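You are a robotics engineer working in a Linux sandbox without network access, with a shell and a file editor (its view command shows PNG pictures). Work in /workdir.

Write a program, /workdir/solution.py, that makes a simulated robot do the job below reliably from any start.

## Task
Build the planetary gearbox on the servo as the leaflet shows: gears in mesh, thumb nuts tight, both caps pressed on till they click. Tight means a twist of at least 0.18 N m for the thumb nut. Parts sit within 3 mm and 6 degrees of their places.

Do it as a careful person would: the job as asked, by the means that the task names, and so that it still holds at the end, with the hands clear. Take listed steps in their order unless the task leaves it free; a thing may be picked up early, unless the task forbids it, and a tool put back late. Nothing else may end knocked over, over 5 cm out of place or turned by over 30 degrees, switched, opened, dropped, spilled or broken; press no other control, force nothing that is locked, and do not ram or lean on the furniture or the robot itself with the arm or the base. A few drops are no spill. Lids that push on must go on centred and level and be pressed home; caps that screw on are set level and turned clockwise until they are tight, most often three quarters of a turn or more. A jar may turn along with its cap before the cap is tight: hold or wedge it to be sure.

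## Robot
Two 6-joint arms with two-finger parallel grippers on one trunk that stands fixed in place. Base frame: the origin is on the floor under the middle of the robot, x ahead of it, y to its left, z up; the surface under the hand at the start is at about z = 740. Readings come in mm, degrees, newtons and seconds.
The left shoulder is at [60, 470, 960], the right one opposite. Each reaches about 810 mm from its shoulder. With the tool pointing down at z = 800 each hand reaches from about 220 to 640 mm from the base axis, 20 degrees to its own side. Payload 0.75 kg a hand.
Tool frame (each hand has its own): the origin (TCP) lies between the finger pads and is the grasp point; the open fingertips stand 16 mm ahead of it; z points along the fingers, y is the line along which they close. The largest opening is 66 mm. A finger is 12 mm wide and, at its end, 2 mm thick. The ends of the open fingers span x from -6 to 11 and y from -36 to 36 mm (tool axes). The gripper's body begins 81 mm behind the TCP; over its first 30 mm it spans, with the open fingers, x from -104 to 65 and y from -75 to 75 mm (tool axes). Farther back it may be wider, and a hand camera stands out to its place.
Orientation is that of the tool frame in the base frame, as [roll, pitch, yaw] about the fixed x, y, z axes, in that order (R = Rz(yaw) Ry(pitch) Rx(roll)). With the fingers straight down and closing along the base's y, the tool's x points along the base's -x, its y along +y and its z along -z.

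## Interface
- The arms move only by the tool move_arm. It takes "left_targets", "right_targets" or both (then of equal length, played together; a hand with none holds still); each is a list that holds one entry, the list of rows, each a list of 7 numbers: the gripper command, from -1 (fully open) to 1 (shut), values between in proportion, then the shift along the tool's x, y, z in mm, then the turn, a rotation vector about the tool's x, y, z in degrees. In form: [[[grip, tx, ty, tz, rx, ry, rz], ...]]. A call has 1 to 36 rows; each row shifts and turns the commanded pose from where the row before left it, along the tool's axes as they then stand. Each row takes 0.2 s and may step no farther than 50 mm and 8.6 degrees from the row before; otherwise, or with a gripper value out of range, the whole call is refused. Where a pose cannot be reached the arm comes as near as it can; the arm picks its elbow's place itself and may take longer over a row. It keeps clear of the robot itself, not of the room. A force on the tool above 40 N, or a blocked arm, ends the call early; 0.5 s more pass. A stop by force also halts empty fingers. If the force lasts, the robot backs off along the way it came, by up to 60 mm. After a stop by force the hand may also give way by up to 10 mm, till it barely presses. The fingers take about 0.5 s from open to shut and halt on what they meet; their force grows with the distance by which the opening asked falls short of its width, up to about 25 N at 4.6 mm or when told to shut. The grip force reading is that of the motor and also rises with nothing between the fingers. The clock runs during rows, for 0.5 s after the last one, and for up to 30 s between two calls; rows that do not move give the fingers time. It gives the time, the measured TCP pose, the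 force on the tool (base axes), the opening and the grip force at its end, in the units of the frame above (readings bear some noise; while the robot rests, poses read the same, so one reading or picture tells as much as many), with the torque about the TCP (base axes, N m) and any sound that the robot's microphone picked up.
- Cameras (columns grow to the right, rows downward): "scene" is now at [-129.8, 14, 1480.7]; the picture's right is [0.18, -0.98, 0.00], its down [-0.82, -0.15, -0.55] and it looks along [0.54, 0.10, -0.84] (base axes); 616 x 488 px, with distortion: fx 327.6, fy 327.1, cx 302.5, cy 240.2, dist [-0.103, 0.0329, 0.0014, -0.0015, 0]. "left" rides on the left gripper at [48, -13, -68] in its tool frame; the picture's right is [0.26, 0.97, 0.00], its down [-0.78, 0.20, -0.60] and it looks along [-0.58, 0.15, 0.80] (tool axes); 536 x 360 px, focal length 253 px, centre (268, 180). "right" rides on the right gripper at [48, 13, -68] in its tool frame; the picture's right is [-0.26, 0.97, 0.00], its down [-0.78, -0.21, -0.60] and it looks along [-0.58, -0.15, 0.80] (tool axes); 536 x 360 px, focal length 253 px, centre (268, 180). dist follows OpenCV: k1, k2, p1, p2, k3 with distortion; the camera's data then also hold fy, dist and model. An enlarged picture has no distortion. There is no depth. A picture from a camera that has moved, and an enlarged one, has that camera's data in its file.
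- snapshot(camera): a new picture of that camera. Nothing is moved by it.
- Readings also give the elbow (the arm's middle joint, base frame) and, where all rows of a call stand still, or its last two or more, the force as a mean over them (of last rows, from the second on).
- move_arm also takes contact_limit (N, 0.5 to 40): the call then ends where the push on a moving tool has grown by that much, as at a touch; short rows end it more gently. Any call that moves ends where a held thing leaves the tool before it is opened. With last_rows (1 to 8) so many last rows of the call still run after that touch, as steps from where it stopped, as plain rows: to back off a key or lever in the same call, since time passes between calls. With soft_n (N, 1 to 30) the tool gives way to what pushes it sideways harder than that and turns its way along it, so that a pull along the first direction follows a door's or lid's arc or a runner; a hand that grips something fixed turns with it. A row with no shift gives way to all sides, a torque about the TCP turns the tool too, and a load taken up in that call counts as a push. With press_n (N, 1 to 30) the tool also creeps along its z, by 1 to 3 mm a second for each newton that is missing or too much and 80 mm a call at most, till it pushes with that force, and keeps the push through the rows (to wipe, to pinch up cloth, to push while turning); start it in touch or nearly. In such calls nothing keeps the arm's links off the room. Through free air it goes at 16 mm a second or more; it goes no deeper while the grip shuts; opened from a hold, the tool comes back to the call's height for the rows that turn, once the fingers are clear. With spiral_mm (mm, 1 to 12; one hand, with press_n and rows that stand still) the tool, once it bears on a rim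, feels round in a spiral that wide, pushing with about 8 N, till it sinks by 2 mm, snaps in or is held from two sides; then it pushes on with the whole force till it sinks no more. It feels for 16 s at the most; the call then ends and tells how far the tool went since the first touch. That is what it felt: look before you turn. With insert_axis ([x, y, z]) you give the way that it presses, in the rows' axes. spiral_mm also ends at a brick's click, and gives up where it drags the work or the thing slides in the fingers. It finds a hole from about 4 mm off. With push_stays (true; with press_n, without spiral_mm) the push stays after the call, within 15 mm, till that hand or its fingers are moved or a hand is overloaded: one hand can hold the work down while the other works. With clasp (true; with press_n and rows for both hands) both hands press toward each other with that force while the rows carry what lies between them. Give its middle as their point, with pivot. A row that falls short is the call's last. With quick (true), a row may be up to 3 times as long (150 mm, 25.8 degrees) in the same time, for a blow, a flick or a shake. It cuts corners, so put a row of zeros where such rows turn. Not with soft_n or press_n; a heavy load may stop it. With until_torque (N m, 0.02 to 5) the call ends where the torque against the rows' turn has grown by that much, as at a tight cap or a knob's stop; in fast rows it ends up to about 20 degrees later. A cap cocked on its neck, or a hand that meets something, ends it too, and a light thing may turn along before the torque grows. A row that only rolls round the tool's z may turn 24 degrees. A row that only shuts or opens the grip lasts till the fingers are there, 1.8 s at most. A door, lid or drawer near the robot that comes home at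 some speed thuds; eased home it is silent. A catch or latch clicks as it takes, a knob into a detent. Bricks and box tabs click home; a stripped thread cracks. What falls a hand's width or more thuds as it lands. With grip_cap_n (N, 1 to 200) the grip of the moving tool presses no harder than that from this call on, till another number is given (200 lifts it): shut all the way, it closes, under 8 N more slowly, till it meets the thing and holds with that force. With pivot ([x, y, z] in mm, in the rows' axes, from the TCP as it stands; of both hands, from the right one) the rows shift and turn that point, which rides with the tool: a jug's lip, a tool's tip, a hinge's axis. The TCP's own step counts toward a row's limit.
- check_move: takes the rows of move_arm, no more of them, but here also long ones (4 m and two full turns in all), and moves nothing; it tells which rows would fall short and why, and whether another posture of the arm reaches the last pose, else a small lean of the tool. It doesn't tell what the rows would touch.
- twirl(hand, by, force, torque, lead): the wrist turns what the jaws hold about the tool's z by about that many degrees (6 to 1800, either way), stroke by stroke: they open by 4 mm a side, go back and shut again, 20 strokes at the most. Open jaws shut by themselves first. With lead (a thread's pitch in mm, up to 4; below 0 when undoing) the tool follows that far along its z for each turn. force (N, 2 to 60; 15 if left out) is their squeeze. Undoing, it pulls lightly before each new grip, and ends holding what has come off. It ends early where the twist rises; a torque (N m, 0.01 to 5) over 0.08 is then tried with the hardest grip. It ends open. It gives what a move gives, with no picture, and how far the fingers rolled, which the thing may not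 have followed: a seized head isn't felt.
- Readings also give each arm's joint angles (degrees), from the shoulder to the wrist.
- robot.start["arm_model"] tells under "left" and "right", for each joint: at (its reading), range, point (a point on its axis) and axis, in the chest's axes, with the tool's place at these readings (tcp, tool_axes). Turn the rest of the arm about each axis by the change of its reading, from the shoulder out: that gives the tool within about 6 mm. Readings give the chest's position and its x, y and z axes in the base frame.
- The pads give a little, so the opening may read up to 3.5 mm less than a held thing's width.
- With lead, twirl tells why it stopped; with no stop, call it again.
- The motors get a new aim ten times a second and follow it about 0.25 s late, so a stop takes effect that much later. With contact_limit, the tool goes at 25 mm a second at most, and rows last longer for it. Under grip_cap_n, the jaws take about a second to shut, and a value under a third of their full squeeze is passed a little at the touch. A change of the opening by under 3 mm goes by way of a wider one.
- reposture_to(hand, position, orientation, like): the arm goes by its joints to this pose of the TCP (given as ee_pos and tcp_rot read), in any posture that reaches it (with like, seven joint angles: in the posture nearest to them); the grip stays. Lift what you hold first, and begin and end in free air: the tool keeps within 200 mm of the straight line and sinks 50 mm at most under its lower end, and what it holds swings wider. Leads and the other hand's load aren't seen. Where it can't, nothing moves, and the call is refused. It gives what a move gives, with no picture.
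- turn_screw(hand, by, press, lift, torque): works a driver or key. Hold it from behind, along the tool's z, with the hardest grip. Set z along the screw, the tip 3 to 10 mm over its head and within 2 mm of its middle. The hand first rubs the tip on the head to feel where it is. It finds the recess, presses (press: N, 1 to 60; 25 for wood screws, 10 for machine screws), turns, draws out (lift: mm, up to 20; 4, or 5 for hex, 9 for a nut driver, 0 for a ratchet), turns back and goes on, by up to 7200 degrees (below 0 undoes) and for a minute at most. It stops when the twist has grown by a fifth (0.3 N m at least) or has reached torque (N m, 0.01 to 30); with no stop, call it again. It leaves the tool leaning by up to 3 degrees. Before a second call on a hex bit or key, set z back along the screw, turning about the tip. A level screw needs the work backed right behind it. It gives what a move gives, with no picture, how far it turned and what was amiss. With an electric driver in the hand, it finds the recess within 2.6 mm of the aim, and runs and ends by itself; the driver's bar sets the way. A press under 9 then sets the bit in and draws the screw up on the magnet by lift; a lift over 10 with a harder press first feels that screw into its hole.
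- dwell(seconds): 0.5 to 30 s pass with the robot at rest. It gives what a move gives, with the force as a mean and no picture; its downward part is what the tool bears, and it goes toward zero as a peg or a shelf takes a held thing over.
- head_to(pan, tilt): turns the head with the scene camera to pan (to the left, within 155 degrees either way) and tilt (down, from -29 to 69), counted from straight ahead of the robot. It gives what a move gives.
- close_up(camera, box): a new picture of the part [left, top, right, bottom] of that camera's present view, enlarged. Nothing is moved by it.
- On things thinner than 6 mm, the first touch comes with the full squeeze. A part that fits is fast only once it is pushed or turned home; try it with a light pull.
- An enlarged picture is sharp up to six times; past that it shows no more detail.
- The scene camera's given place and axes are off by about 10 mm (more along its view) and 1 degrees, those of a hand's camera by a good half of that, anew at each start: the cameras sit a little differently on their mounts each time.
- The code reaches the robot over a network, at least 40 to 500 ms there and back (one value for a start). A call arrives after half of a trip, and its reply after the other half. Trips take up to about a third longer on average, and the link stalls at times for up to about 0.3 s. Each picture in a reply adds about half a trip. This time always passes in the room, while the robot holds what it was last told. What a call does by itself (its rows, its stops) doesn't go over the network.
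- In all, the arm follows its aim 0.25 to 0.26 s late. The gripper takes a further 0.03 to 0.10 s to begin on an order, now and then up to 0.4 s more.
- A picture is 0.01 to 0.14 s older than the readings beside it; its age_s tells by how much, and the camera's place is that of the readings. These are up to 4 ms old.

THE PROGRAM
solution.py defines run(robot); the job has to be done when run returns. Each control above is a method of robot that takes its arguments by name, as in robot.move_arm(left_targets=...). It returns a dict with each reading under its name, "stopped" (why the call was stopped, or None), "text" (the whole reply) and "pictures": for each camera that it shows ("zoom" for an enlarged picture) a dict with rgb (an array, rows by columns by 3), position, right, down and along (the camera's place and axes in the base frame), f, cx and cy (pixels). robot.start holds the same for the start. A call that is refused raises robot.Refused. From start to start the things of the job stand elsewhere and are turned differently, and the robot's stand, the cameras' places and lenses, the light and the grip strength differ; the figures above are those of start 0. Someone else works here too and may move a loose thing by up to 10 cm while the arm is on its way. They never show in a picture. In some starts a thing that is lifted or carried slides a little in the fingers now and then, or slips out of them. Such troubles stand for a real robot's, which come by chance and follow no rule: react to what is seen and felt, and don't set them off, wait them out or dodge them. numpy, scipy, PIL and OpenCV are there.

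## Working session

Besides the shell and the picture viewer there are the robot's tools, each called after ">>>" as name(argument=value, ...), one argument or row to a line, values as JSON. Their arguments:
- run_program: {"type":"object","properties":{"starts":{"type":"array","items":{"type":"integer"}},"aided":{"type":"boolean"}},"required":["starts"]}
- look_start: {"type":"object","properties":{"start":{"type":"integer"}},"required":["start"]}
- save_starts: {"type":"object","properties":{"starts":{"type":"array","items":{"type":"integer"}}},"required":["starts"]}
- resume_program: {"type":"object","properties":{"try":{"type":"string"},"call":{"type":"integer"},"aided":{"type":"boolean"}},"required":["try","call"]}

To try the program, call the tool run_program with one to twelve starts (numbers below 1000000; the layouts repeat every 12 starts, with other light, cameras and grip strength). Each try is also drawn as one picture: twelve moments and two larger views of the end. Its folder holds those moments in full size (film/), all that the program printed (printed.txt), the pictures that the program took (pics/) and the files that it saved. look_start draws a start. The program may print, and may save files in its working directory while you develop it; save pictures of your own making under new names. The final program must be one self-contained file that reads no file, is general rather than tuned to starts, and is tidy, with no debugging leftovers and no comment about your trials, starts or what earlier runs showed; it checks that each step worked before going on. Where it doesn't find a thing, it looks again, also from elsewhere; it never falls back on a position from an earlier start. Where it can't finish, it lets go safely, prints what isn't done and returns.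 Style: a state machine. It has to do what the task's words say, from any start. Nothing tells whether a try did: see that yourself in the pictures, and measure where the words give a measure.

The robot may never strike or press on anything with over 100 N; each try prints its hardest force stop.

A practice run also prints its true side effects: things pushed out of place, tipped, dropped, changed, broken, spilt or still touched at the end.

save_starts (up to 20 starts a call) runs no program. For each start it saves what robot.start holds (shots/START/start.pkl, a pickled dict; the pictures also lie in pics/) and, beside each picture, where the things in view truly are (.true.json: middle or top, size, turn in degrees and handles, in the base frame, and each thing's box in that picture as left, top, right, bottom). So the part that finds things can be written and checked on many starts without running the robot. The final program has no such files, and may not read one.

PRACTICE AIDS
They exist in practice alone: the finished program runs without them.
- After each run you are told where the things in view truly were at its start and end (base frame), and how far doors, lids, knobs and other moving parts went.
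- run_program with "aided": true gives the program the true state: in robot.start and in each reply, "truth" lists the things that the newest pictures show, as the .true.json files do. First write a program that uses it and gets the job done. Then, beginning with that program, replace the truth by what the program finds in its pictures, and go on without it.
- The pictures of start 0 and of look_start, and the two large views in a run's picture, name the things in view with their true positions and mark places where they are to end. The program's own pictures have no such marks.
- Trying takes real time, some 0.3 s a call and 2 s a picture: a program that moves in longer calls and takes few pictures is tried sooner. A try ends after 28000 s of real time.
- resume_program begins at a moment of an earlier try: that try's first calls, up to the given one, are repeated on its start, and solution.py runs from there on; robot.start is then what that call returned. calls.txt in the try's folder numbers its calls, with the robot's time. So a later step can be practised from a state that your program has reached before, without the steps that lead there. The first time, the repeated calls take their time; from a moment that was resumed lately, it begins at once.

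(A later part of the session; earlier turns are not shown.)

```bash
cd /workdir/dev; cat src/30_parts* src/40_arm*
```

```text
# ---------------------------------------------------------------- the kit

PLATE_TOP, CARRIER_TOP, PIN_TOP, SHAFT_TOP, STUD_TOP = 44.0, 48.0, 72.0, 90.0, 86.0
SERVO_RADIUS, PIN_CIRCLE, STUD_CIRCLE = 74.0, 30.0, 64.0


def bore(radius, height):
    return [(radius + 0.85, height, 0.6, 0.6, 0), (radius, height - 0.85, 1, 0.6, 0), (radius, 0, 0, 0, 0)]


def post(radius, foot, top):
    return [(radius + 5, foot, 0, 0, 0), (radius, foot, 0, 0.5, 1), (radius, top - 1.3, 1, 0, 0),
            (radius - 1.3, top, 1, 0, 0), (0, top, 0, 0, 0)]


def gear(height, hole):
    return [(0, 0, 0, 0, 0), (hole + 0.4, 0, 0, 1, 0), (11.7, 0, 0, 0, 0), (11.8, 12.9, 0.4, 0, 0), (11.8, 13, 0, 0.3, 0), (9.92, 13, 0, 0.6, 1),
            (9.92, height, 1, 1, 0)] + bore(hole, height)


def cap(radius, height, edge, dot):
    return [(0, 0, 0, 0, 0), (radius - edge, 0, 1, 0, 0), (radius, edge, 1, 0, 1), (radius, height - edge, 1, 0.6, 0),
            (radius - edge, height, 1, 0, 0), (dot, height, 0, 1, 0), (0, height, 0, 0, 0)]


class Kind:
    """One kind of part.

    `drums` (radius, bottom, top) make up its bulk. `waist` is the width that is gripped, with the fingertips
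    `hold` above its foot. `lying` are the tilts at which it rests on its side. `colour` holds ranges of hue,
    saturation and brightness, within which the share `vivid` of it lies.
    """

    def __init__(self, name, count, drums, waist, hold, lying, colour, vivid, profile, extras=(), blockers=()):
        self.name, self.count, self.drums, self.waist, self.hold = name, count, drums, waist, hold
        self.lying, self.colour, self.vivid = lying, colour, vivid
        self.radius, _, self.height = np.max(drums, axis=0)
        self.pieces = [drum((radius, bottom), (radius, top)) for radius, bottom, top in drums]
        self.hull = np.vstack(self.pieces)
        self.bodies = [(0, 0, profile)] + list(extras)
        self.blockers = list(blockers)
        self.shape = Shape(self.bodies, self.blockers, spacing=0.5 if self.radius < 30 else 1.2)


TABLE_COLOUR, BOARD_COLOUR = (162, 202, 0.14, 0.6, 0.3, 9), (27, 66, 0.07, 0.58, 0.62, 9)
BLACK = (-40, 320, 0, 0.6, 0, 0.4)

RING = Kind("ring gear", 1, [(54.5, 0, 17.5)], 12, 6, [], (203, 235, 0.4, 1, 0.15, 9), 0.7, [
    (48, 0, 0, 0, 0), (54.5, 0, 1, 0, 1), (54.5, 17.3, 1, 1, 0), (47.9, 17.3, 0.3, 0.3, 0), (47.8, 16, 0, 0, 0)])
BUSH = Kind("flanged bush", 3, [(9, 0, 1.5), (6, 0, 22)], 12, 10, [98], (27, 100, 0.5, 1, 0.12, 1.1), 0.6, [
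    (0, 0, 0, 0, 0), (4.6, 0, 0, 1, 0), (8.95, 0, 0.6, 0, 0), (8.95, 1.5, 1, 0.6, 0), (5.93, 1.5, 0, 0.6, 1),
    (5.93, 22, 1, 0.6, 0), (4.2, 22, 1, 0.3, 0), (4.2, 0, 0, 0, 0)])
PLANET = Kind("planet gear", 3, [(17, 2, 11), (10, 0, 22)], 20, 14.5, [90, 122], (12, 33, 0.56, 1, 0.2, 9), 0.8,
              gear(22, 6.15), blockers=[(0, 0, 15.5, 0, 12)])
SUN = Kind("sun gear", 1, [(17, 2, 11), (10, 0, 31)], 20, 20, [90, 109], (42, 68, 0.55, 1, 0.4, 9), 0.8,
           gear(31, 4.2), blockers=[(0, 0, 15.5, 0, 12)])
MAGNET = Kind("magnet cap", 1, [(9, 0, 13.8)], 18, 3.5, [90], (-20, 11, 0.3, 1, 0.25, 9), 0.75,
              cap(8.93, 13.8, 0.5, 4))
SLEEVE = Kind("spacer sleeve", 3, [(7.5, 0, 30)], 15, 19, [90], BLACK, 0.85, [
    (0, 0, 0, 0, 0), (4.15, 0, 0, 0.6, 0), (7.5, 0, 1, 1, 1), (7.5, 30, 1, 1, 0), (4.15, 30, 0.6, 0.6, 0),
    (3.3, 29.1, 0, 0, 0)])
COVER = Kind("cover", 1, [(74, 0, 4.5), (18, 4.5, 21.4)], 36, 8, [], BLACK, 0.7, [
    (0, 4.4, 0, 0, 0), (73.8, 4.4, 0, 0, 0), (73.8, 4.5, 1, 1, 0), (72.1, 4.5, 0, 0.7, 0), (17.9, 4.5, 0, 1, 1),
    (17.9, 21.3, 1, 1, 0), (11.1, 21.3, 1, 0.5, 0), (11.1, 0, 0, 0, 0)],
    extras=[(*polar(STUD_CIRCLE, angle), [(9, 4.5, 0, 0, 0), (6.7, 4.5, 0, 1, 0), (4, 4.5, 0, 1, 0), (0, 4.5, 0, 0, 0)])
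            for angle in (60, 180, 300)])
NUT = Kind("thumb nut", 3, [(8, 0, 5), (13, 5, 14)], 26, 4.5, [45, 90], (-40, 320, 0, 0.15, 0.5, 9), 0.8, [
    (0, 0, 0, 0, 0), (3.7, 0, 0, 1, 0), (8, 0, 0.5, 0.5, 0.5), (8, 5, 0, 0.5, 0), (12.9, 5, 1, 0.6, 1),
    (12.9, 14, 1, 1, 0)] + bore(3.3, 14))
ENCODER = Kind("encoder cap", 1, [(22, 0, 17)], 44, 5, [90], (105, 160, 0.3, 1, 0.15, 9), 0.75,
               cap(21.9, 17, 1, 9.1))
KINDS = [RING, BUSH, PLANET, SUN, MAGNET, SLEEVE, COVER, NUT, ENCODER]


def servo_shape(carrier=0.0, mounted=()):
    """The servo with its pins turned by `carrier`, and with the parts (kind, position) that sit on it."""
    kinds = [kind for kind, _ in mounted]
    bodies = [(0, 0, [(0, 38.1, 0, 0, 0), (74, 38.1, 1, 0, 0), (73.65, PLATE_TOP, 1, 1, 0), (0, PLATE_TOP, 0, 0, 0)]),
              (0, 0, post(3.95, 49.3, SHAFT_TOP))]
    if RING not in kinds:
        bodies.append((0, 0, [(60, PLATE_TOP, 0, 0, 0), (47.1, PLATE_TOP, 0, 0.5, 0), (47.1, 46, 1, 1, 0),
                              (45.1, CARRIER_TOP, 1, 0, 0), (0, CARRIER_TOP, 0, 0, 0)]))
    bodies += [(*polar(PIN_CIRCLE, carrier + angle), post(3.95, CARRIER_TOP, PIN_TOP)) for angle in (0, 120, 240)]
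    bodies += [(*polar(STUD_CIRCLE, angle), post(2.95, PLATE_TOP, STUD_TOP)) for angle in (60, 180, 300)]
    blockers = []
    for kind, (x, y, z) in mounted:
        bodies += [(x + dx, y + dy, np.array(profile) + [0, z, 0, 0, 0]) for dx, dy, profile in kind.bodies]
        blockers += [(x, y, radius, low + z, high + z) for _, _, radius, low, high in kind.blockers]
    shape = Shape(bodies, blockers, spacing=1.0)
    if RING in kinds:
        shape.solids = [solid for solid in shape.solids if solid[2] != RING.radius]
        shape.solids += [(*polar(49, angle), 5.5, PLATE_TOP, 61) for angle in range(0, 360, 8)]
    return shape


class Fingers:
    """The outline of both fingers in the tool's frame, at a given opening."""

    def __init__(self, width):
        self.half = max(width, 0) / 2

    def corners(self, side, back):
        """The four corners of a finger's cross-section, so far back from its tip."""
        inner = self.half + 0.1 * back
        outer = self.half + 2 + 0.43 * back
        far, near = -1.85 - 0.355 * back, 7.93 + 0.195 * back
        return np.array([[x, side * y, 16 - back] for x in (far, near) for y in (inner, outer)])

    def edges(self, eye):
        share = np.linspace(0.06, 0.94, 30)[:, None]
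        lines = []
        for side in (-1, 1):
            tip = self.corners(side, 0)
            lines += [(tip[0], tip[2]), (tip[0], self.corners(side, 45)[0]), (tip[3], self.corners(side, 22)[3])]
        points = np.concatenate([a + share * (b - a) for a, b in lines])
        tangents = np.repeat([(b - a) / norm(b - a) for a, b in lines], len(share), axis=0)
        return points, tangents, np.ones(len(points))

    def patches(self):
        """Convex pieces that cover the fingers as the hand's camera sees them."""
        for side in (-1, 1):
            yield np.vstack([self.corners(side, 0), self.corners(side, 62)])
            yield np.array([[x, side * y, z] for x, z in ((16, -16), (-10, -16), (24, -34), (24, -46), (-20, -46))
                            for y in (self.half + 7, self.half + 45)])
# ---------------------------------------------------------------- the arms

TOOL_LENGTH, FOREARM, UPPER_ARM = 199.72, 300.0, np.array([59.5, 0.0, 300.0])
FINGERS_DOWN = np.diag([-1.0, 1.0, -1.0])
OPEN_WIDTH, FINGERTIP = 66.0, np.array([0.0, 0.0, 16.0])
JOINT_LOW = np.array([-170, -95, 20, -120, 14, -168.0])
JOINT_HIGH = np.array([170, 69, 165, 120, 122, 168.0])
FRICTION = np.array([0.14, 0, 0.38, 0.18, 0.25, 0.25])    # degrees by which a moving joint trails its command
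SHOULDER_DROOP, SHOULDER_FRICTION, ELBOW_DROOP = -0.00245, 0.00175, -0.38    # the first two per mm of the wrist's reach


class Arm:
    """One arm: its kinematics with calibrated errors, its camera, and moves that allow for friction."""

    def __init__(self, robot, side):
        self.robot, self.side = robot, side
        self.sign = -1 if side == "left" else 1
        self.shoulder = np.add(robot.start["chest position"], robot.start["arm_model"][side]["point"][1])
        self.offsets = np.zeros(6)
        self.heading = np.zeros(6)
        self.trims = np.zeros((2, 6))
        self.grip = -1.0
        self.held = None
        self._read(robot.start)
        self.command, self.in_step = self.forward(self.joints), False
        picture = robot.start["pictures"][side]
        self.camera = Camera(robot, side, picture)
        self.mount = self.stated_mount = inv(self.command) @ camera_pose(picture)

    # kinematics

    def forward(self, joints):
        a, b, c, d, e, f = np.radians(joints)
        axes = about_z(self.sign * a) @ about_y(b)
        elbow = self.shoulder + axes @ UPPER_ARM
        axes = axes @ about_y(c)
        wrist = elbow + FOREARM * axes[:, 2]
        axes = axes @ about_z(self.sign * d) @ about_y(e) @ about_z(self.sign * f)
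        return frame(wrist + TOOL_LENGTH * axes[:, 2], axes)

    def inverse(self, pose):
        """Joint angles for a pose; the arm is stretched out where the pose is too far away."""
        wrist = pose[:3, 3] - TOOL_LENGTH * pose[:3, 2] - self.shoulder
        upper, crook = norm(UPPER_ARM), np.arctan2(UPPER_ARM[0], UPPER_ARM[2])
        bend = np.arccos(np.clip((wrist @ wrist - upper ** 2 - FOREARM ** 2) / (2 * upper * FOREARM), -1, 1))
        swing = np.arctan2(wrist[1], wrist[0])
        lift = (np.arctan2(np.hypot(*wrist[:2]), wrist[2]) - crook
                - np.arctan2(FOREARM * np.sin(bend), upper + FOREARM * np.cos(bend)))
        hand = (about_z(swing) @ about_y(lift + bend + crook)).T @ pose[:3, :3]
        return np.degrees([self.sign * swing, lift, bend + crook, self.sign * np.arctan2(hand[1, 2], hand[0, 2]),
                           np.arccos(np.clip(hand[2, 2], -1, 1)), self.sign * np.arctan2(hand[2, 1], -hand[2, 0])])

    def solve(self, pose):
        """The joint readings at which the tool truly has this pose."""
        return self.inverse(pose) - self.offsets

    def reaches(self, pose, spare=0.0):
        joints = self.solve(pose)
        return bool((joints >= JOINT_LOW + spare).all() and (joints <= JOINT_HIGH).all())

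    def distance(self, point):
        return np.hypot(*(point[:2] - self.shoulder[:2]))

    def stance(self, point, tilt=0.0, roll=0.0):
        """A tool pose with the fingers down, tilted outward and rolled; at roll 0 the camera is on the near side."""
        swing = bearing(np.asarray(point) - self.shoulder)
        return frame(point, rot("z", swing) @ rot("y", -tilt) @ rot("z", roll) @ FINGERS_DOWN)

    def _attitude(self, pose):
        axes = rot("z", -bearing(pose[:3, 3] - self.shoulder)) @ pose[:3, :3] @ FINGERS_DOWN
        return Rotation.from_matrix(axes).as_euler("XYZ", degrees=True)

    def _with_attitude(self, point, attitude):
        return frame(point, rot("z", bearing(point - self.shoulder)) @ rot("XYZ", attitude) @ FINGERS_DOWN)

    @property
    def tool(self):
        return self.forward(self.joints + self.offsets)

    # readings

    def _polish(self, joints, pose):
        """Joint angles that agree with a pose reading, which has finer steps than they have."""
        here = self.forward(joints)
        rows = np.array([gap(here, self.forward(joints + 0.01 * unit)) * 100 for unit in np.eye(6)]).T
        return joints + np.linalg.solve(rows.T @ rows + 0.3 * np.eye(6), rows.T @ gap(here, pose))

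    def _read(self, reply):
        side = self.side
        pose = frame(reply[side + "_ee_pos"], rot("xyz", reply[side + "_tcp_rot"]))
        self.joints = self._polish(np.delete(reply[side + "_joint angles"], 2), pose)
        self.width = reply[side + "_width"]
        self.force = np.array(reply[side + "_wrist_force"])
        self.reply = reply

    def call(self, control, **options):
        """Runs one of the robot's own controls, after which the commanded pose is no longer known."""
        self._read(getattr(self.robot, control)(**options))
        self._lose_step()
        return self.reply

    def _lose_step(self):
        self.in_step, self.heading = False, np.zeros(6)
        self.command = self.forward(self.joints + self.lead(self.joints))

    def rest(self, seconds=0.5):
        self._read(self.robot.dwell(seconds=seconds))

    # moves

    def lead(self, joints):
        """How far the command must lie beyond a joint's angle for it to get there, against weight and friction."""
        reach = 306 * np.sin(np.radians(joints[1] + 11.2)) + FOREARM * np.sin(np.radians(joints[1] + joints[2]))
        lead = self.heading * FRICTION + np.abs(self.heading) * np.where(self.heading > 0, *self.trims)
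        return lead + [0, reach * (SHOULDER_DROOP + self.heading[1] * SHOULDER_FRICTION), ELBOW_DROOP, 0, 0, 0]

    def send(self, commands, **options):
        """Plays commanded poses as rows. Tells whether all of them ran."""
        rows = []
        for command in commands:
            step = gap(self.command, command)
            count = int(max(norm(step[:3]) / 48, norm(step[3:]) / 8.4)) + 1
            for k in range(count, 0, -1):
                step = gap(self.command, command) / k
                rows.append([float(self.grip), *map(float, step)])
                self.command = self.command @ nudge(step)
        for first in range(0, len(rows), 36):
            self._read(self.robot.move_arm(**{self.side + "_targets": [rows[first:first + 36]]}, **options))
            if self.reply["stopped"]:
                self._lose_step()
                self.command = self.forward(self.joints)
                return False
        return True

    def follow(self, path, still=0, **options):
        """Goes through joint readings, leading each joint by the amount that friction holds it back."""
        last, aim, commands = self.joints, self.inverse(self.command), []
        for joints in path:
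            moving = np.abs(joints - last) > 0.04
            self.heading = np.where(moving, np.sign(joints - last), self.heading)
            last = np.where(moving, joints, last)
            aim = np.where(moving, joints + self.lead(joints), aim)
            aim[2] = max(aim[2], 15)
            commands.append(self.forward(aim))
        return self.send(commands + commands[-1:] * still, **options)

    def _learn(self, goal, before):
        """Adjusts the lead of the joints that were to move, by how far they fell short."""
        asked = np.abs(goal - before) > 0.04
        self.trims[(self.heading < 0).astype(int), range(6)] += 0.6 * asked * np.clip(goal - self.joints, -0.6, 0.6)
        self.trims = np.clip(self.trims, -1.2, 1.2)

    def line(self, start, goal, step=40.0, turn=7.0):
        """Tool poses along a straight line."""
        first, last = self._attitude(start), self._attitude(goal)
        run = goal[:3, 3] - start[:3, 3]
        count = int(max(norm(run) / step, norm(last - first) / turn)) + 1
        return [self._with_attitude(start[:3, 3] + share * run, first + share * (last - first))
                for share in np.arange(1, count + 1) / count]

    def move(self, *goals, step=40.0, ease=4.0):
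        """Goes through free air by straight lines, slowly over the last `ease` mm."""
        stops = [self.tool, *goals]
        path = [self.solve(pose) for start, goal in zip(stops, goals) for pose in self.line(start, goal, step)]
        before = path[-2] if len(path) > 1 else self.joints
        length = max(norm(gap(self.forward(before), self.forward(path[-1])) * [1, 1, 1, 2, 2, 2]), 1e-6)
        if length > 2 * ease:
            path[-1:-1] = [path[-1] + (before - path[-1]) * ease * k / length for k in (1.0, 0.3)]
        if not self.follow(path, still=1):
            raise Trouble(f"the {self.side} arm was stopped on its way")

    def settle(self, goal, across=0.6, along=1.5, tries=6):
        """Corrects small errors until the fingertips are within the given mm of the goal, sideways and in height."""
        for _ in range(tries + 1):
            miss = place(self.tool, FINGERTIP) - place(goal, FINGERTIP)
            twist = norm(gap(self.tool, goal)[3:])
            log("   settle", miss, twist, self.solve(goal) - self.joints, self.heading.astype(int))  #D
            if np.hypot(*miss[:2]) < across and abs(miss[2]) < along and twist < 1.2:
                return True
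            before, joints = self.joints, self._cheapest(goal)
            self.follow([joints], still=1)
            self._learn(joints, before)
        return False

    def _cheapest(self, goal):
        """Joint readings that bring the fingertips to the goal while the wrist, which sticks and slips, stays as it is."""
        joints = self.solve(goal)
        keep = np.abs(joints - self.joints) < [0, 0, 0, 0.45, 0.45, 0.6]
        joints = np.where(keep, self.joints, joints)
        tips = [place(self.forward(joints + self.offsets + 0.01 * unit), FINGERTIP) for unit in np.eye(7, 6, -1)[:4]]
        rows = (np.array(tips[1:]) - tips[0]).T * 100
        joints[:3] += np.linalg.solve(rows.T @ rows + 0.05 * np.eye(3), rows.T @ (place(goal, FINGERTIP) - tips[0]))
        return joints

    def synchronise(self):
        """Makes the commanded pose known again, by naming it outright. For free air only."""
        if not self.in_step:
            self.heading = np.zeros(6)
            command = self.forward(self.joints + self.lead(self.joints))
            self._read(self.robot.reposture_to(
                hand=self.side, position=command[:3, 3].tolist(),
                orientation=Rotation.from_matrix(command[:3, :3]).as_euler("xyz", degrees=True).tolist()))
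            self.command, self.in_step = command, True

    def jaws(self, width, **options):
        """Opens the fingers to a width, or shuts them with width 0."""
        self.grip = 1 - 2 * min(width, OPEN_WIDTH) / OPEN_WIDTH
        self.send([self.command] * 2, **options)

    def look(self, point=None, radius=0.0):
        """A picture from the hand's camera with the fingers left out, enlarged round a ball where one is given."""
        view = self.camera.look(self.tool @ self.mount, point, radius)
        for patch in Fingers(self.width).patches():
            view.blank(place(inv(self.mount), patch), 1.5 * view.f / self.camera.focal)
        return view
```

```bash
cd /workdir/dev; cat src/50_calib* src/60_bench* src/70_plan*
```

```text
# ---------------------------------------------------------------- calibration

MOUNT_DOUBT = [4, 4, 8, 0.5, 0.5, 0.5]
SCENE_DOUBT = [8, 8, 16, 1, 1, 1]
OFFSET_DOUBT = np.array([1, 1.5, 1.5, 3, 2.5, 2.5])


def scaled(pose, factor):
    """A pose in a camera's axes, moved along its line of sight."""
    return frame(pose[:3, 3] * factor, pose[:3, :3])


def fit_fingers(sights, mount):
    """The tool's pose in the camera's axes, from pictures of the open and the half shut fingers."""
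    prior, spread = inv(mount), doubt(MOUNT_DOUBT, mount)
    view, shape = sights[0]
    leads = search(view, shape, [scaled(prior, factor) for factor in np.arange(0.76, 1.27, 0.03)], spread, 14, keep=8)
    fits = [refine(sights, lead.pose, prior, spread, (8, 6, 4, 3, 2, 1.5, 1, 1)) for lead in leads]
    return max(fits, key=lambda fit: fit.score)


def fit_servo(view, poses, shape, spread, reach):
    """The best fit of the servo near poses that are given in the base frame."""
    fits = search(view, shape, [inv(view.eye) @ pose for pose in poses], spread, reach)
    fits = [refine([(view, shape)], fit.pose, fit.pose, spread, (5, 3, 2, 1.5, 1, 1)) for fit in fits[:2]]
    return max(fits, key=lambda fit: fit.score * fit.share)


def plate_colour(view, servo):
    """The colour that the servo's grey plate has in a picture."""
    pixels = view.pixels(place(servo, drum((56, PLATE_TOP), (60, PLATE_TOP), (69, PLATE_TOP))))
    columns, rows = pixels[view.usable(pixels)].round().astype(int).T
    return np.median(view.rgb[rows, columns], axis=0)


def viewpoints(arm, target, count):
    """Tool poses from which the hand's camera sees a point, with joint angles as unlike as can be."""
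    toward, found = bearing(target - arm.shoulder), []
    for swing, reach, height, tilt, roll in itertools.product(
            range(-24, 25, 8), range(340, 620, 40), (100, 160), (0, 15, 30), range(-120, 121, 30)):
        point = np.r_[arm.shoulder[:2] + polar(reach, toward + swing), target[2] + height]
        if 260 < point[0] < target[0] + 20:
            pose = arm.stance(point, tilt, roll)
            x, y, z = place(inv(pose @ arm.mount), target)
            if 150 < z < 380 and abs(x) < 0.3 * z and -0.4 < y / z < -0.1 and arm.reaches(pose, 12):
                found.append(pose)
    joints = np.array([arm.solve(pose) * [3, 2, 1.5, 1, 1.5, 0.8] for pose in found])
    chosen = [int(np.argmin([norm(pose[:3, 3] - target) for pose in found]))]
    while len(chosen) < count:
        chosen.append(int(norm(joints[:, None] - joints[chosen], axis=2).min(axis=1).argmax()))
    return [found[k] for k in sorted(chosen, key=lambda k: joints[k, 5])]


class Calibration:
    """Joint offsets, the cameras' places and the servo's pose that agree best with all sightings of servo and fingers."""

    def __init__(self, arms, eye, servo, fit):
        self.arms, self.stated_eye, self.start = arms, eye, servo
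        self.values = np.zeros(36)
        self.doubts = np.r_[100, 100, 100, 0.1, 0.1, 30, SCENE_DOUBT, np.tile(np.r_[OFFSET_DOUBT, MOUNT_DOUBT], 2)]
        self.terms = []
        self._add(fit, doubt([0.5, 0.5, 0.5, 0.1, 0.1, 0.1]), lambda: inv(self.eye) @ self.servo)
        self._adopt(self.values)

    def _add(self, fit, slack, expected):
        root = np.linalg.cholesky(inv(inv(fit.info + 1e-4 * np.eye(6)) + slack)).T
        self.terms.append(lambda: root @ gap(fit.pose, expected()))

    def add_fingers(self, arm, fit):
        self._add(fit, doubt([0.1, 0.1, 0.1, 0.1, 0.1, 0.1]), lambda: inv(arm.mount))

    def add_servo(self, arm, joints, fit):
        slack = doubt([0.6, 0.6, 0.6, 0.2, 0.2, 0.2], inv(arm.mount @ fit.pose))
        self._add(fit, slack, lambda: inv(arm.forward(joints + arm.offsets) @ arm.mount) @ self.servo)

    def _adopt(self, values):
        self.servo = self.start @ nudge(values[:6])
        self.eye = self.stated_eye @ nudge(values[6:12])
        for arm, own in zip(self.arms, values[12:].reshape(2, 12)):
            arm.offsets, arm.mount = own[:6], arm.stated_mount @ nudge(own[6:])

    def _misses(self, values):
        self._adopt(values)
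        misses = [term() for term in self.terms]
        return np.concatenate([miss / (1 + miss @ miss / 25) ** 0.35 for miss in misses] + [values / self.doubts])

    def solve(self):
        """Adopts the best values and tells how far each sighting lies off, in standard deviations."""
        self.values = least_squares(self._misses, self.values, x_scale=np.minimum(self.doubts, 5), max_nfev=25, xtol=1e-4).x
        self._adopt(self.values)
        return np.array([norm(term()) for term in self.terms])
# ---------------------------------------------------------------- the bench and the loose parts

BOARD_THICKNESS = 9.0
MAP_ORIGIN, MAP_CELL, MAP_SIZE = np.array([120.0, -480.0]), 2.0, (380, 570)


class Part:
    """A loose part: its pose has the origin at its foot and z along its axis."""

    def __init__(self, kind, pose, score):
        self.kind, self.pose, self.score = kind, pose, score

    @property
    def middle(self):
        return place(self.pose, (0, 0, self.kind.height / 2))

    def apart(self, point):
        return np.hypot(*(self.middle[:2] - point[:2]))


class Bench:
    """The table, the board on it and the large things round them, mapped from one picture."""

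    def __init__(self, view, servo):
        self.top, self.table = servo[2, 3], servo[2, 3] - BOARD_THICKNESS
        wood = self._from_above(view, view.coloured(BOARD_COLOUR) * (1 - view.coloured(NUT.colour)), self.top)
        _, labels = cv2.connectedComponents(cv2.morphologyEx(wood, cv2.MORPH_OPEN, disc(3)))
        rows, columns = self._cells(place(servo, drum((100, 0), (130, 0))))
        wood = labels == np.bincount(labels[rows, columns], minlength=2)[1:].argmax() + 1
        middle, size, angle = cv2.minAreaRect(np.argwhere(wood).astype(np.float32))
        self.board = frame(np.r_[MAP_ORIGIN + MAP_CELL * np.array(middle), self.top], rot("z", angle))
        self.half = np.array(size) * MAP_CELL / 2
        flat = self._from_above(view, view.coloured(TABLE_COLOUR), self.table)
        flat |= self.inland(self._grid(self.top)).reshape(MAP_SIZE) > -8
        taken = cv2.morphologyEx(1 - flat, cv2.MORPH_OPEN, disc(32 / MAP_CELL))
        taken[[0, -1]] = taken[:, [0, -1]] = 1
        self.room = MAP_CELL * (cv2.distanceTransform(1 - taken, cv2.DIST_L2, 5) - cv2.distanceTransform(taken, cv2.DIST_L2, 5))

    @staticmethod
    def _grid(height):
        cells = np.indices(MAP_SIZE).reshape(2, -1).T
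        return np.c_[MAP_ORIGIN + MAP_CELL * cells, np.full(len(cells), height)]

    def _from_above(self, view, mask, height):
        pixels = view.pixels(self._grid(height)).reshape(*MAP_SIZE, 2).astype(np.float32)
        return cv2.remap(mask, pixels, None, cv2.INTER_NEAREST)

    @staticmethod
    def _cells(points):
        cells = np.round((np.asarray(points)[..., :2] - MAP_ORIGIN) / MAP_CELL).astype(int)
        return tuple(np.moveaxis(np.clip(cells, 0, np.subtract(MAP_SIZE, 1)), -1, 0))

    def inland(self, points):
        """How far points lie within the board's edge; below zero outside it."""
        local = (np.asarray(points)[..., :2] - self.board[:2, 3]) @ self.board[:2, :2]
        return (self.half - np.abs(local)).min(axis=-1)

    def downhill(self, point):
        """The bearing that leads straight over the board's nearest edge."""
        local = (point[:2] - self.board[:2, 3]) @ self.board[:2, :2]
        axis = np.argmin(self.half - np.abs(local))
        return bearing(self.board[:2, axis] * local[axis])

    def level(self, points, margin=0.0):
        return np.where(self.inland(points) > -margin, self.top, self.table)

    def clear(self, points):
        """How far points are from the large things round the work; below zero among them."""
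        return self.room[self._cells(points)]


def resting(kind, view, pixel, axes, level):
    """The pose of a part whose middle shows at a pixel and whose lowest point is at a level."""
    centre = np.array([0, 0, kind.height / 2])
    return frame(view.meet(pixel, level - ((kind.hull - centre) @ axes[2]).min()) - axes @ centre, axes)


def likeness(view, kind, pose):
    """How well a part's patch in the picture agrees with the pixels of its colour, from 0 to 1."""
    inside = np.bitwise_or.reduce([view.patch(place(pose, piece)) for piece in kind.pieces[kind is COVER:]])
    if kind is RING:
        inside &= 1 - view.patch(place(pose, drum((44, 8))))
    band = int(np.clip(4 * view.f / pose[2, 3], 2, 25))
    x, y, width, height = cv2.boundingRect(inside)
    box = np.s_[max(y - band, 0):y + height + band, max(x - band, 0):x + width + band]
    inside, free, mask = inside[box], view.free[box], view.coloured(kind.colour)[box]
    around = cv2.dilate(inside, disc(band)) - inside
    within, without = ((mask * free * region).sum() / max((free * region).sum(), 1) for region in (inside, around))
    return np.clip((within - without) / kind.vivid, 0, 1)


def fit_part(view, kind, pixel, bench, slack, thorough):
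    """The part of a kind that shows within `slack` mm of a pixel: upright, or if `thorough` in any posture."""
    spot = view.meet(pixel, bench.top + kind.height / 2)
    inland = bench.inland(spot)
    levels = [level for level, near in ((bench.top, inland > -slack - 8), (bench.table, inland < slack + 8)) if near]

    def attempt(attitudes, levels, deviations, keep):
        poses = [inv(view.eye) @ resting(kind, view, pixel, axes, level) for axes in attitudes for level in levels]
        fits = search(view, kind.shape, poses, doubt(deviations, frame((0, 0, kind.height / 2))), slack, keep)
        return [Part(kind, view.eye @ fit.pose, fit.score * min(1, 0.4 + fit.share) * likeness(view, kind, fit.pose) ** 0.5)
                for fit in fits]

    upright = [rot("z", yaw) for yaw in (range(0, 120, 6) if kind is COVER else [0])]
    found = [part for level in levels for part in attempt(upright, [level], [20, 20, 1.5, 1, 1, 4], 2)]
    for part in found:
        inland = bench.inland(part.pose[:3, 3])
        if inland < -2 if part.pose[2, 3] > bench.top - BOARD_THICKNESS / 2 else inland > 3 - kind.radius:
            part.score *= 0.85
    best = max(found, key=lambda part: part.score)
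    if thorough:
        attitudes = []
        if abs(bench.inland(best.pose[:3, 3])) < kind.radius + 6:
            attitudes += [(tilt, bench.downhill(spot)) for tilt in (8, 16, 24, 35, 50, 65) if tilt * kind.radius < 900]
        if best.score < 0.7 and kind.radius < 30:
            attitudes += [(180, 0)] + [(tilt, way) for tilt in [25] + kind.lying for way in range(0, 360, 20)]
        if attitudes:
            yaw = bearing(best.pose[:2, 0])
            attitudes = [rot("z", way) @ rot("y", tilt) @ rot("z", yaw - way) for tilt, way in attitudes]
            other = max(attempt(attitudes, levels[-1:], [5, 5, 5, 8, 8, 4], 8), key=lambda part: part.score)
            if other.score > best.score + 0.04:
                best = other
    if kind is SLEEVE and best.pose[2, 2] < 0:
        best.pose = best.pose @ frame((0, 0, kind.height), rot("y", 180))
    return best


def spot_parts(view, kind, bench, thorough=False):
    """The parts of a kind that the patches of its colour in a picture turn out to be."""
    scale = view.f / norm(view.meet(view.size / 2, bench.top) - view.eye[:3, 3])
    width = kind.waist if kind is COVER else 2 * kind.radius
    mask = cv2.morphologyEx(view.coloured(kind.colour) * view.free, cv2.MORPH_OPEN, disc(max(1, (1.8 if kind.colour is BLACK else 0.7) * scale)))
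    count, labels, stats, centres = cv2.connectedComponentsWithStats(cv2.morphologyEx(mask, cv2.MORPH_CLOSE, disc(2 * scale)))
    found = []
    for label in range(1, count):
        spot = view.meet(centres[label], bench.top + kind.height / 2)
        area = stats[label, cv2.CC_STAT_AREA] * (norm(spot - view.eye[:3, 3]) / view.f) ** 2
        fill = area / (width * (0.75 * kind.height + 0.55 * width))
        if (0.4 if kind is COVER else 0.12) < fill < 3.2 and bench.clear(spot) > -12:
            seeds = [centres[label]]
            if fill > 1.3:
                pixels = np.argwhere(labels == label)[:, ::-1].astype(np.float32)
                seeds += list(cv2.kmeans(pixels, 2, None, (3, 10, 0.5), 2, cv2.KMEANS_PP_CENTERS)[2])
            found += [fit_part(view, kind, seed, bench, 6 + 0.35 * kind.radius, thorough) for seed in seeds]
    return found


def sift(parts, eye, least=0.25):
    """The likeliest parts that can lie there together, as seen from an eye."""
    kept = []
    for part in sorted(parts, key=lambda part: -part.score - 0.25 * (part.kind.radius > 20)):
        sight = part.middle - eye
        crowded = any(norm(np.cross(sight, other.middle - eye)) / norm(sight) < min(other.kind.radius, 24) + 1
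                      or other.kind is RING and 36 < part.apart(other.middle) < 57
                      or other.kind is COVER and part.kind is SLEEVE and part.apart(other.middle) < 74 for other in kept)
        if part.score > least and not crowded:
            kept.append(part)
    return kept
# ---------------------------------------------------------------- planning grasps and ways

HOVER = 55.0
HAND_BODY = np.array(
    [(x, y, -81) for x in np.linspace(-30, 65, 6) for y in np.linspace(-75, 75, 9)]
    + [(x, y, z) for x in (-30, 65) for y in np.linspace(-75, 75, 7) for z in (-96, -111)]
    + [(x, y, z) for x, z in ((-55, -90), (-80, -92), (-104, -94), (-100, -115)) for y in (-24, 0, 24)]
    + [(x, y, -64) for x in (38, 60) for y in (-24, 0, 24)], float)


def hand_points(width):
    """Points that outline the hand in the tool's frame; those of the fingertips come first."""
    fingers = Fingers(width)
    return np.vstack([fingers.corners(side, back) for back in (0, 7, 14, 24, 36, 50, 65) for side in (-1, 1)] + [HAND_BODY])


class Space:
    """What a hand must keep clear of: the bench, the servo and the loose parts."""

    def __init__(self, bench, servo, parts):
        self.bench = bench
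        foot = servo[2, 3]
        posts = [(*servo[:2, 3], SERVO_RADIUS, foot + 93), (*servo[:2, 3], 24, foot + 102)]
        for part in parts:
            if part.kind is RING:
                posts += [(*place(part.pose, rim)[:2], 9, part.pose[2, 3] + RING.height) for rim in drum((48, 0))]
            elif lean(part.pose) < 10:
                posts += [(*part.pose[:2, 3], radius, part.pose[2, 3] + top) for radius, _, top in part.kind.drums]
            else:
                hull = place(part.pose, part.kind.hull)
                posts.append((*part.middle[:2], norm(hull[:, :2] - part.middle[:2], axis=1).max(), hull[:, 2].max()))
        self.posts = np.array(posts)

    def gap_to_things(self, points):
        x, y, radius, top = self.posts.T[:, :, None]
        return np.maximum(np.hypot(points[:, 0] - x, points[:, 1] - y) - radius, points[:, 2] - top).min()

    def gap_to_bench(self, points):
        return (points[:, 2] - self.bench.level(points, 2)).min()

    def trespass(self, points):
        """How deep low points reach in among the large things, whose heights are not known."""
        return np.minimum(8 - self.bench.clear(points), (self.bench.table + 110 - points[:, 2]) / 2).max()

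    def crowding(self, pose, points):
        """A cost that grows as the hand comes near things."""
        points = place(pose, points)
        return (max(0, 7 - self.gap_to_things(points)) ** 2 + max(0, 7 - self.gap_to_bench(points[24:])) ** 2
                + 4 * max(0, 1 - self.gap_to_bench(points[:24])) ** 2 + 0.8 * max(0, self.trespass(points)))


def upright_frame(pose):
    """A part's pose with the spin about its own axis taken out."""
    tilt = np.cross((0, 0, 1), pose[:3, 2])
    axis = tilt / norm(tilt) if norm(tilt) > 1e-6 else np.array([1.0, 0, 0])
    return frame(pose[:3, 3], nudge(np.r_[0, 0, 0, axis * lean(pose)])[:3, :3])


class Grasp:
    """A way to take a part: the fingers close across `yaw`, and lean by `tilt` about the line along which they close."""

    def __init__(self, arm, part, yaw, tilt, cost=0.0):
        self.arm, self.part, self.yaw, self.tilt, self.cost = arm, part, yaw, tilt, cost
        kind = part.kind
        self.opening = min(kind.waist + 14, OPEN_WIDTH)
        slant = np.radians(tilt)
        height = kind.hold + 4 * np.cos(slant) + 5 * abs(np.sin(slant))
        self.pose = (upright_frame(part.pose) @ frame((0, 0, height), rot("z", yaw))
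                     @ frame((0, 48.5 * (kind is RING), 0), rot("y", -tilt) @ FINGERS_DOWN)
                     @ frame((-(kind is not NUT) * 1.5 - abs(np.sin(slant)) * 2, 0, -12)))

    def backed(self, distance):
        return backed(self.pose, distance)


def backed(pose, distance):
    """A tool pose drawn back, half along the fingers and half upward."""
    way = np.array([0, 0, 1]) - pose[:3, 2]
    return frame(way * distance / norm(way)) @ pose


def awkwardness(arm, pose):
    """A cost for joint angles near their limits; infinite beyond them."""
    joints = arm.solve(pose)
    if (joints < JOINT_LOW).any() or (joints > JOINT_HIGH).any():
        return np.inf
    return 0.03 * abs(joints[5]) + 0.04 * abs(joints[3]) + 0.4 * max(0, 34 - joints[2]) + 0.4 * max(0, 26 - joints[4])


def grasps(arm, part, space, tilts):
    """The grasps that an arm can reach, cheapest first."""
    found, swing = [], bearing(part.middle - arm.shoulder)
    points = hand_points(min(part.kind.waist + 14, OPEN_WIDTH))
    for yaw, tilt in itertools.product(range(-180, 180, 15), tilts):
        grasp = Grasp(arm, part, swing + yaw, tilt)
        grasp.cost = max(awkwardness(arm, grasp.pose), awkwardness(arm, grasp.backed(HOVER)))
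        if grasp.cost < np.inf and grasp.pose[2, 2] < -0.55:
            grasp.cost += max(space.crowding(grasp.backed(back), points) for back in (0, 25, HOVER)) + 0.15 * abs(tilt)
            found.append(grasp)
    return sorted(found, key=lambda grasp: grasp.cost)


def way(arm, start, goal, space, points):
    """The stops of the lowest way from one tool pose to another that passes clear over things, or None."""
    for height in max(start[2, 3], goal[2, 3]) + np.arange(0, 200, 12):
        up, over = raised(start, height - start[2, 3]), raised(goal, height - goal[2, 3])
        poses = arm.line(up, over, 25, 12)
        joints = np.array([arm.solve(pose) for pose in poses])
        if (joints[:, 3:] < JOINT_LOW[3:] - 2).any() or (joints[:, 3:] > JOINT_HIGH[3:] + 4).any():
            continue
        swept = np.vstack([place(pose, points) for pose in poses])
        near = max(space.trespass(place(pose, points)) for pose in (start, goal))
        if space.gap_to_things(swept) > 14 and space.gap_to_bench(swept) > 14 and space.trespass(swept) <= max(near, 0):
            return [up, over, goal]
    return None
```

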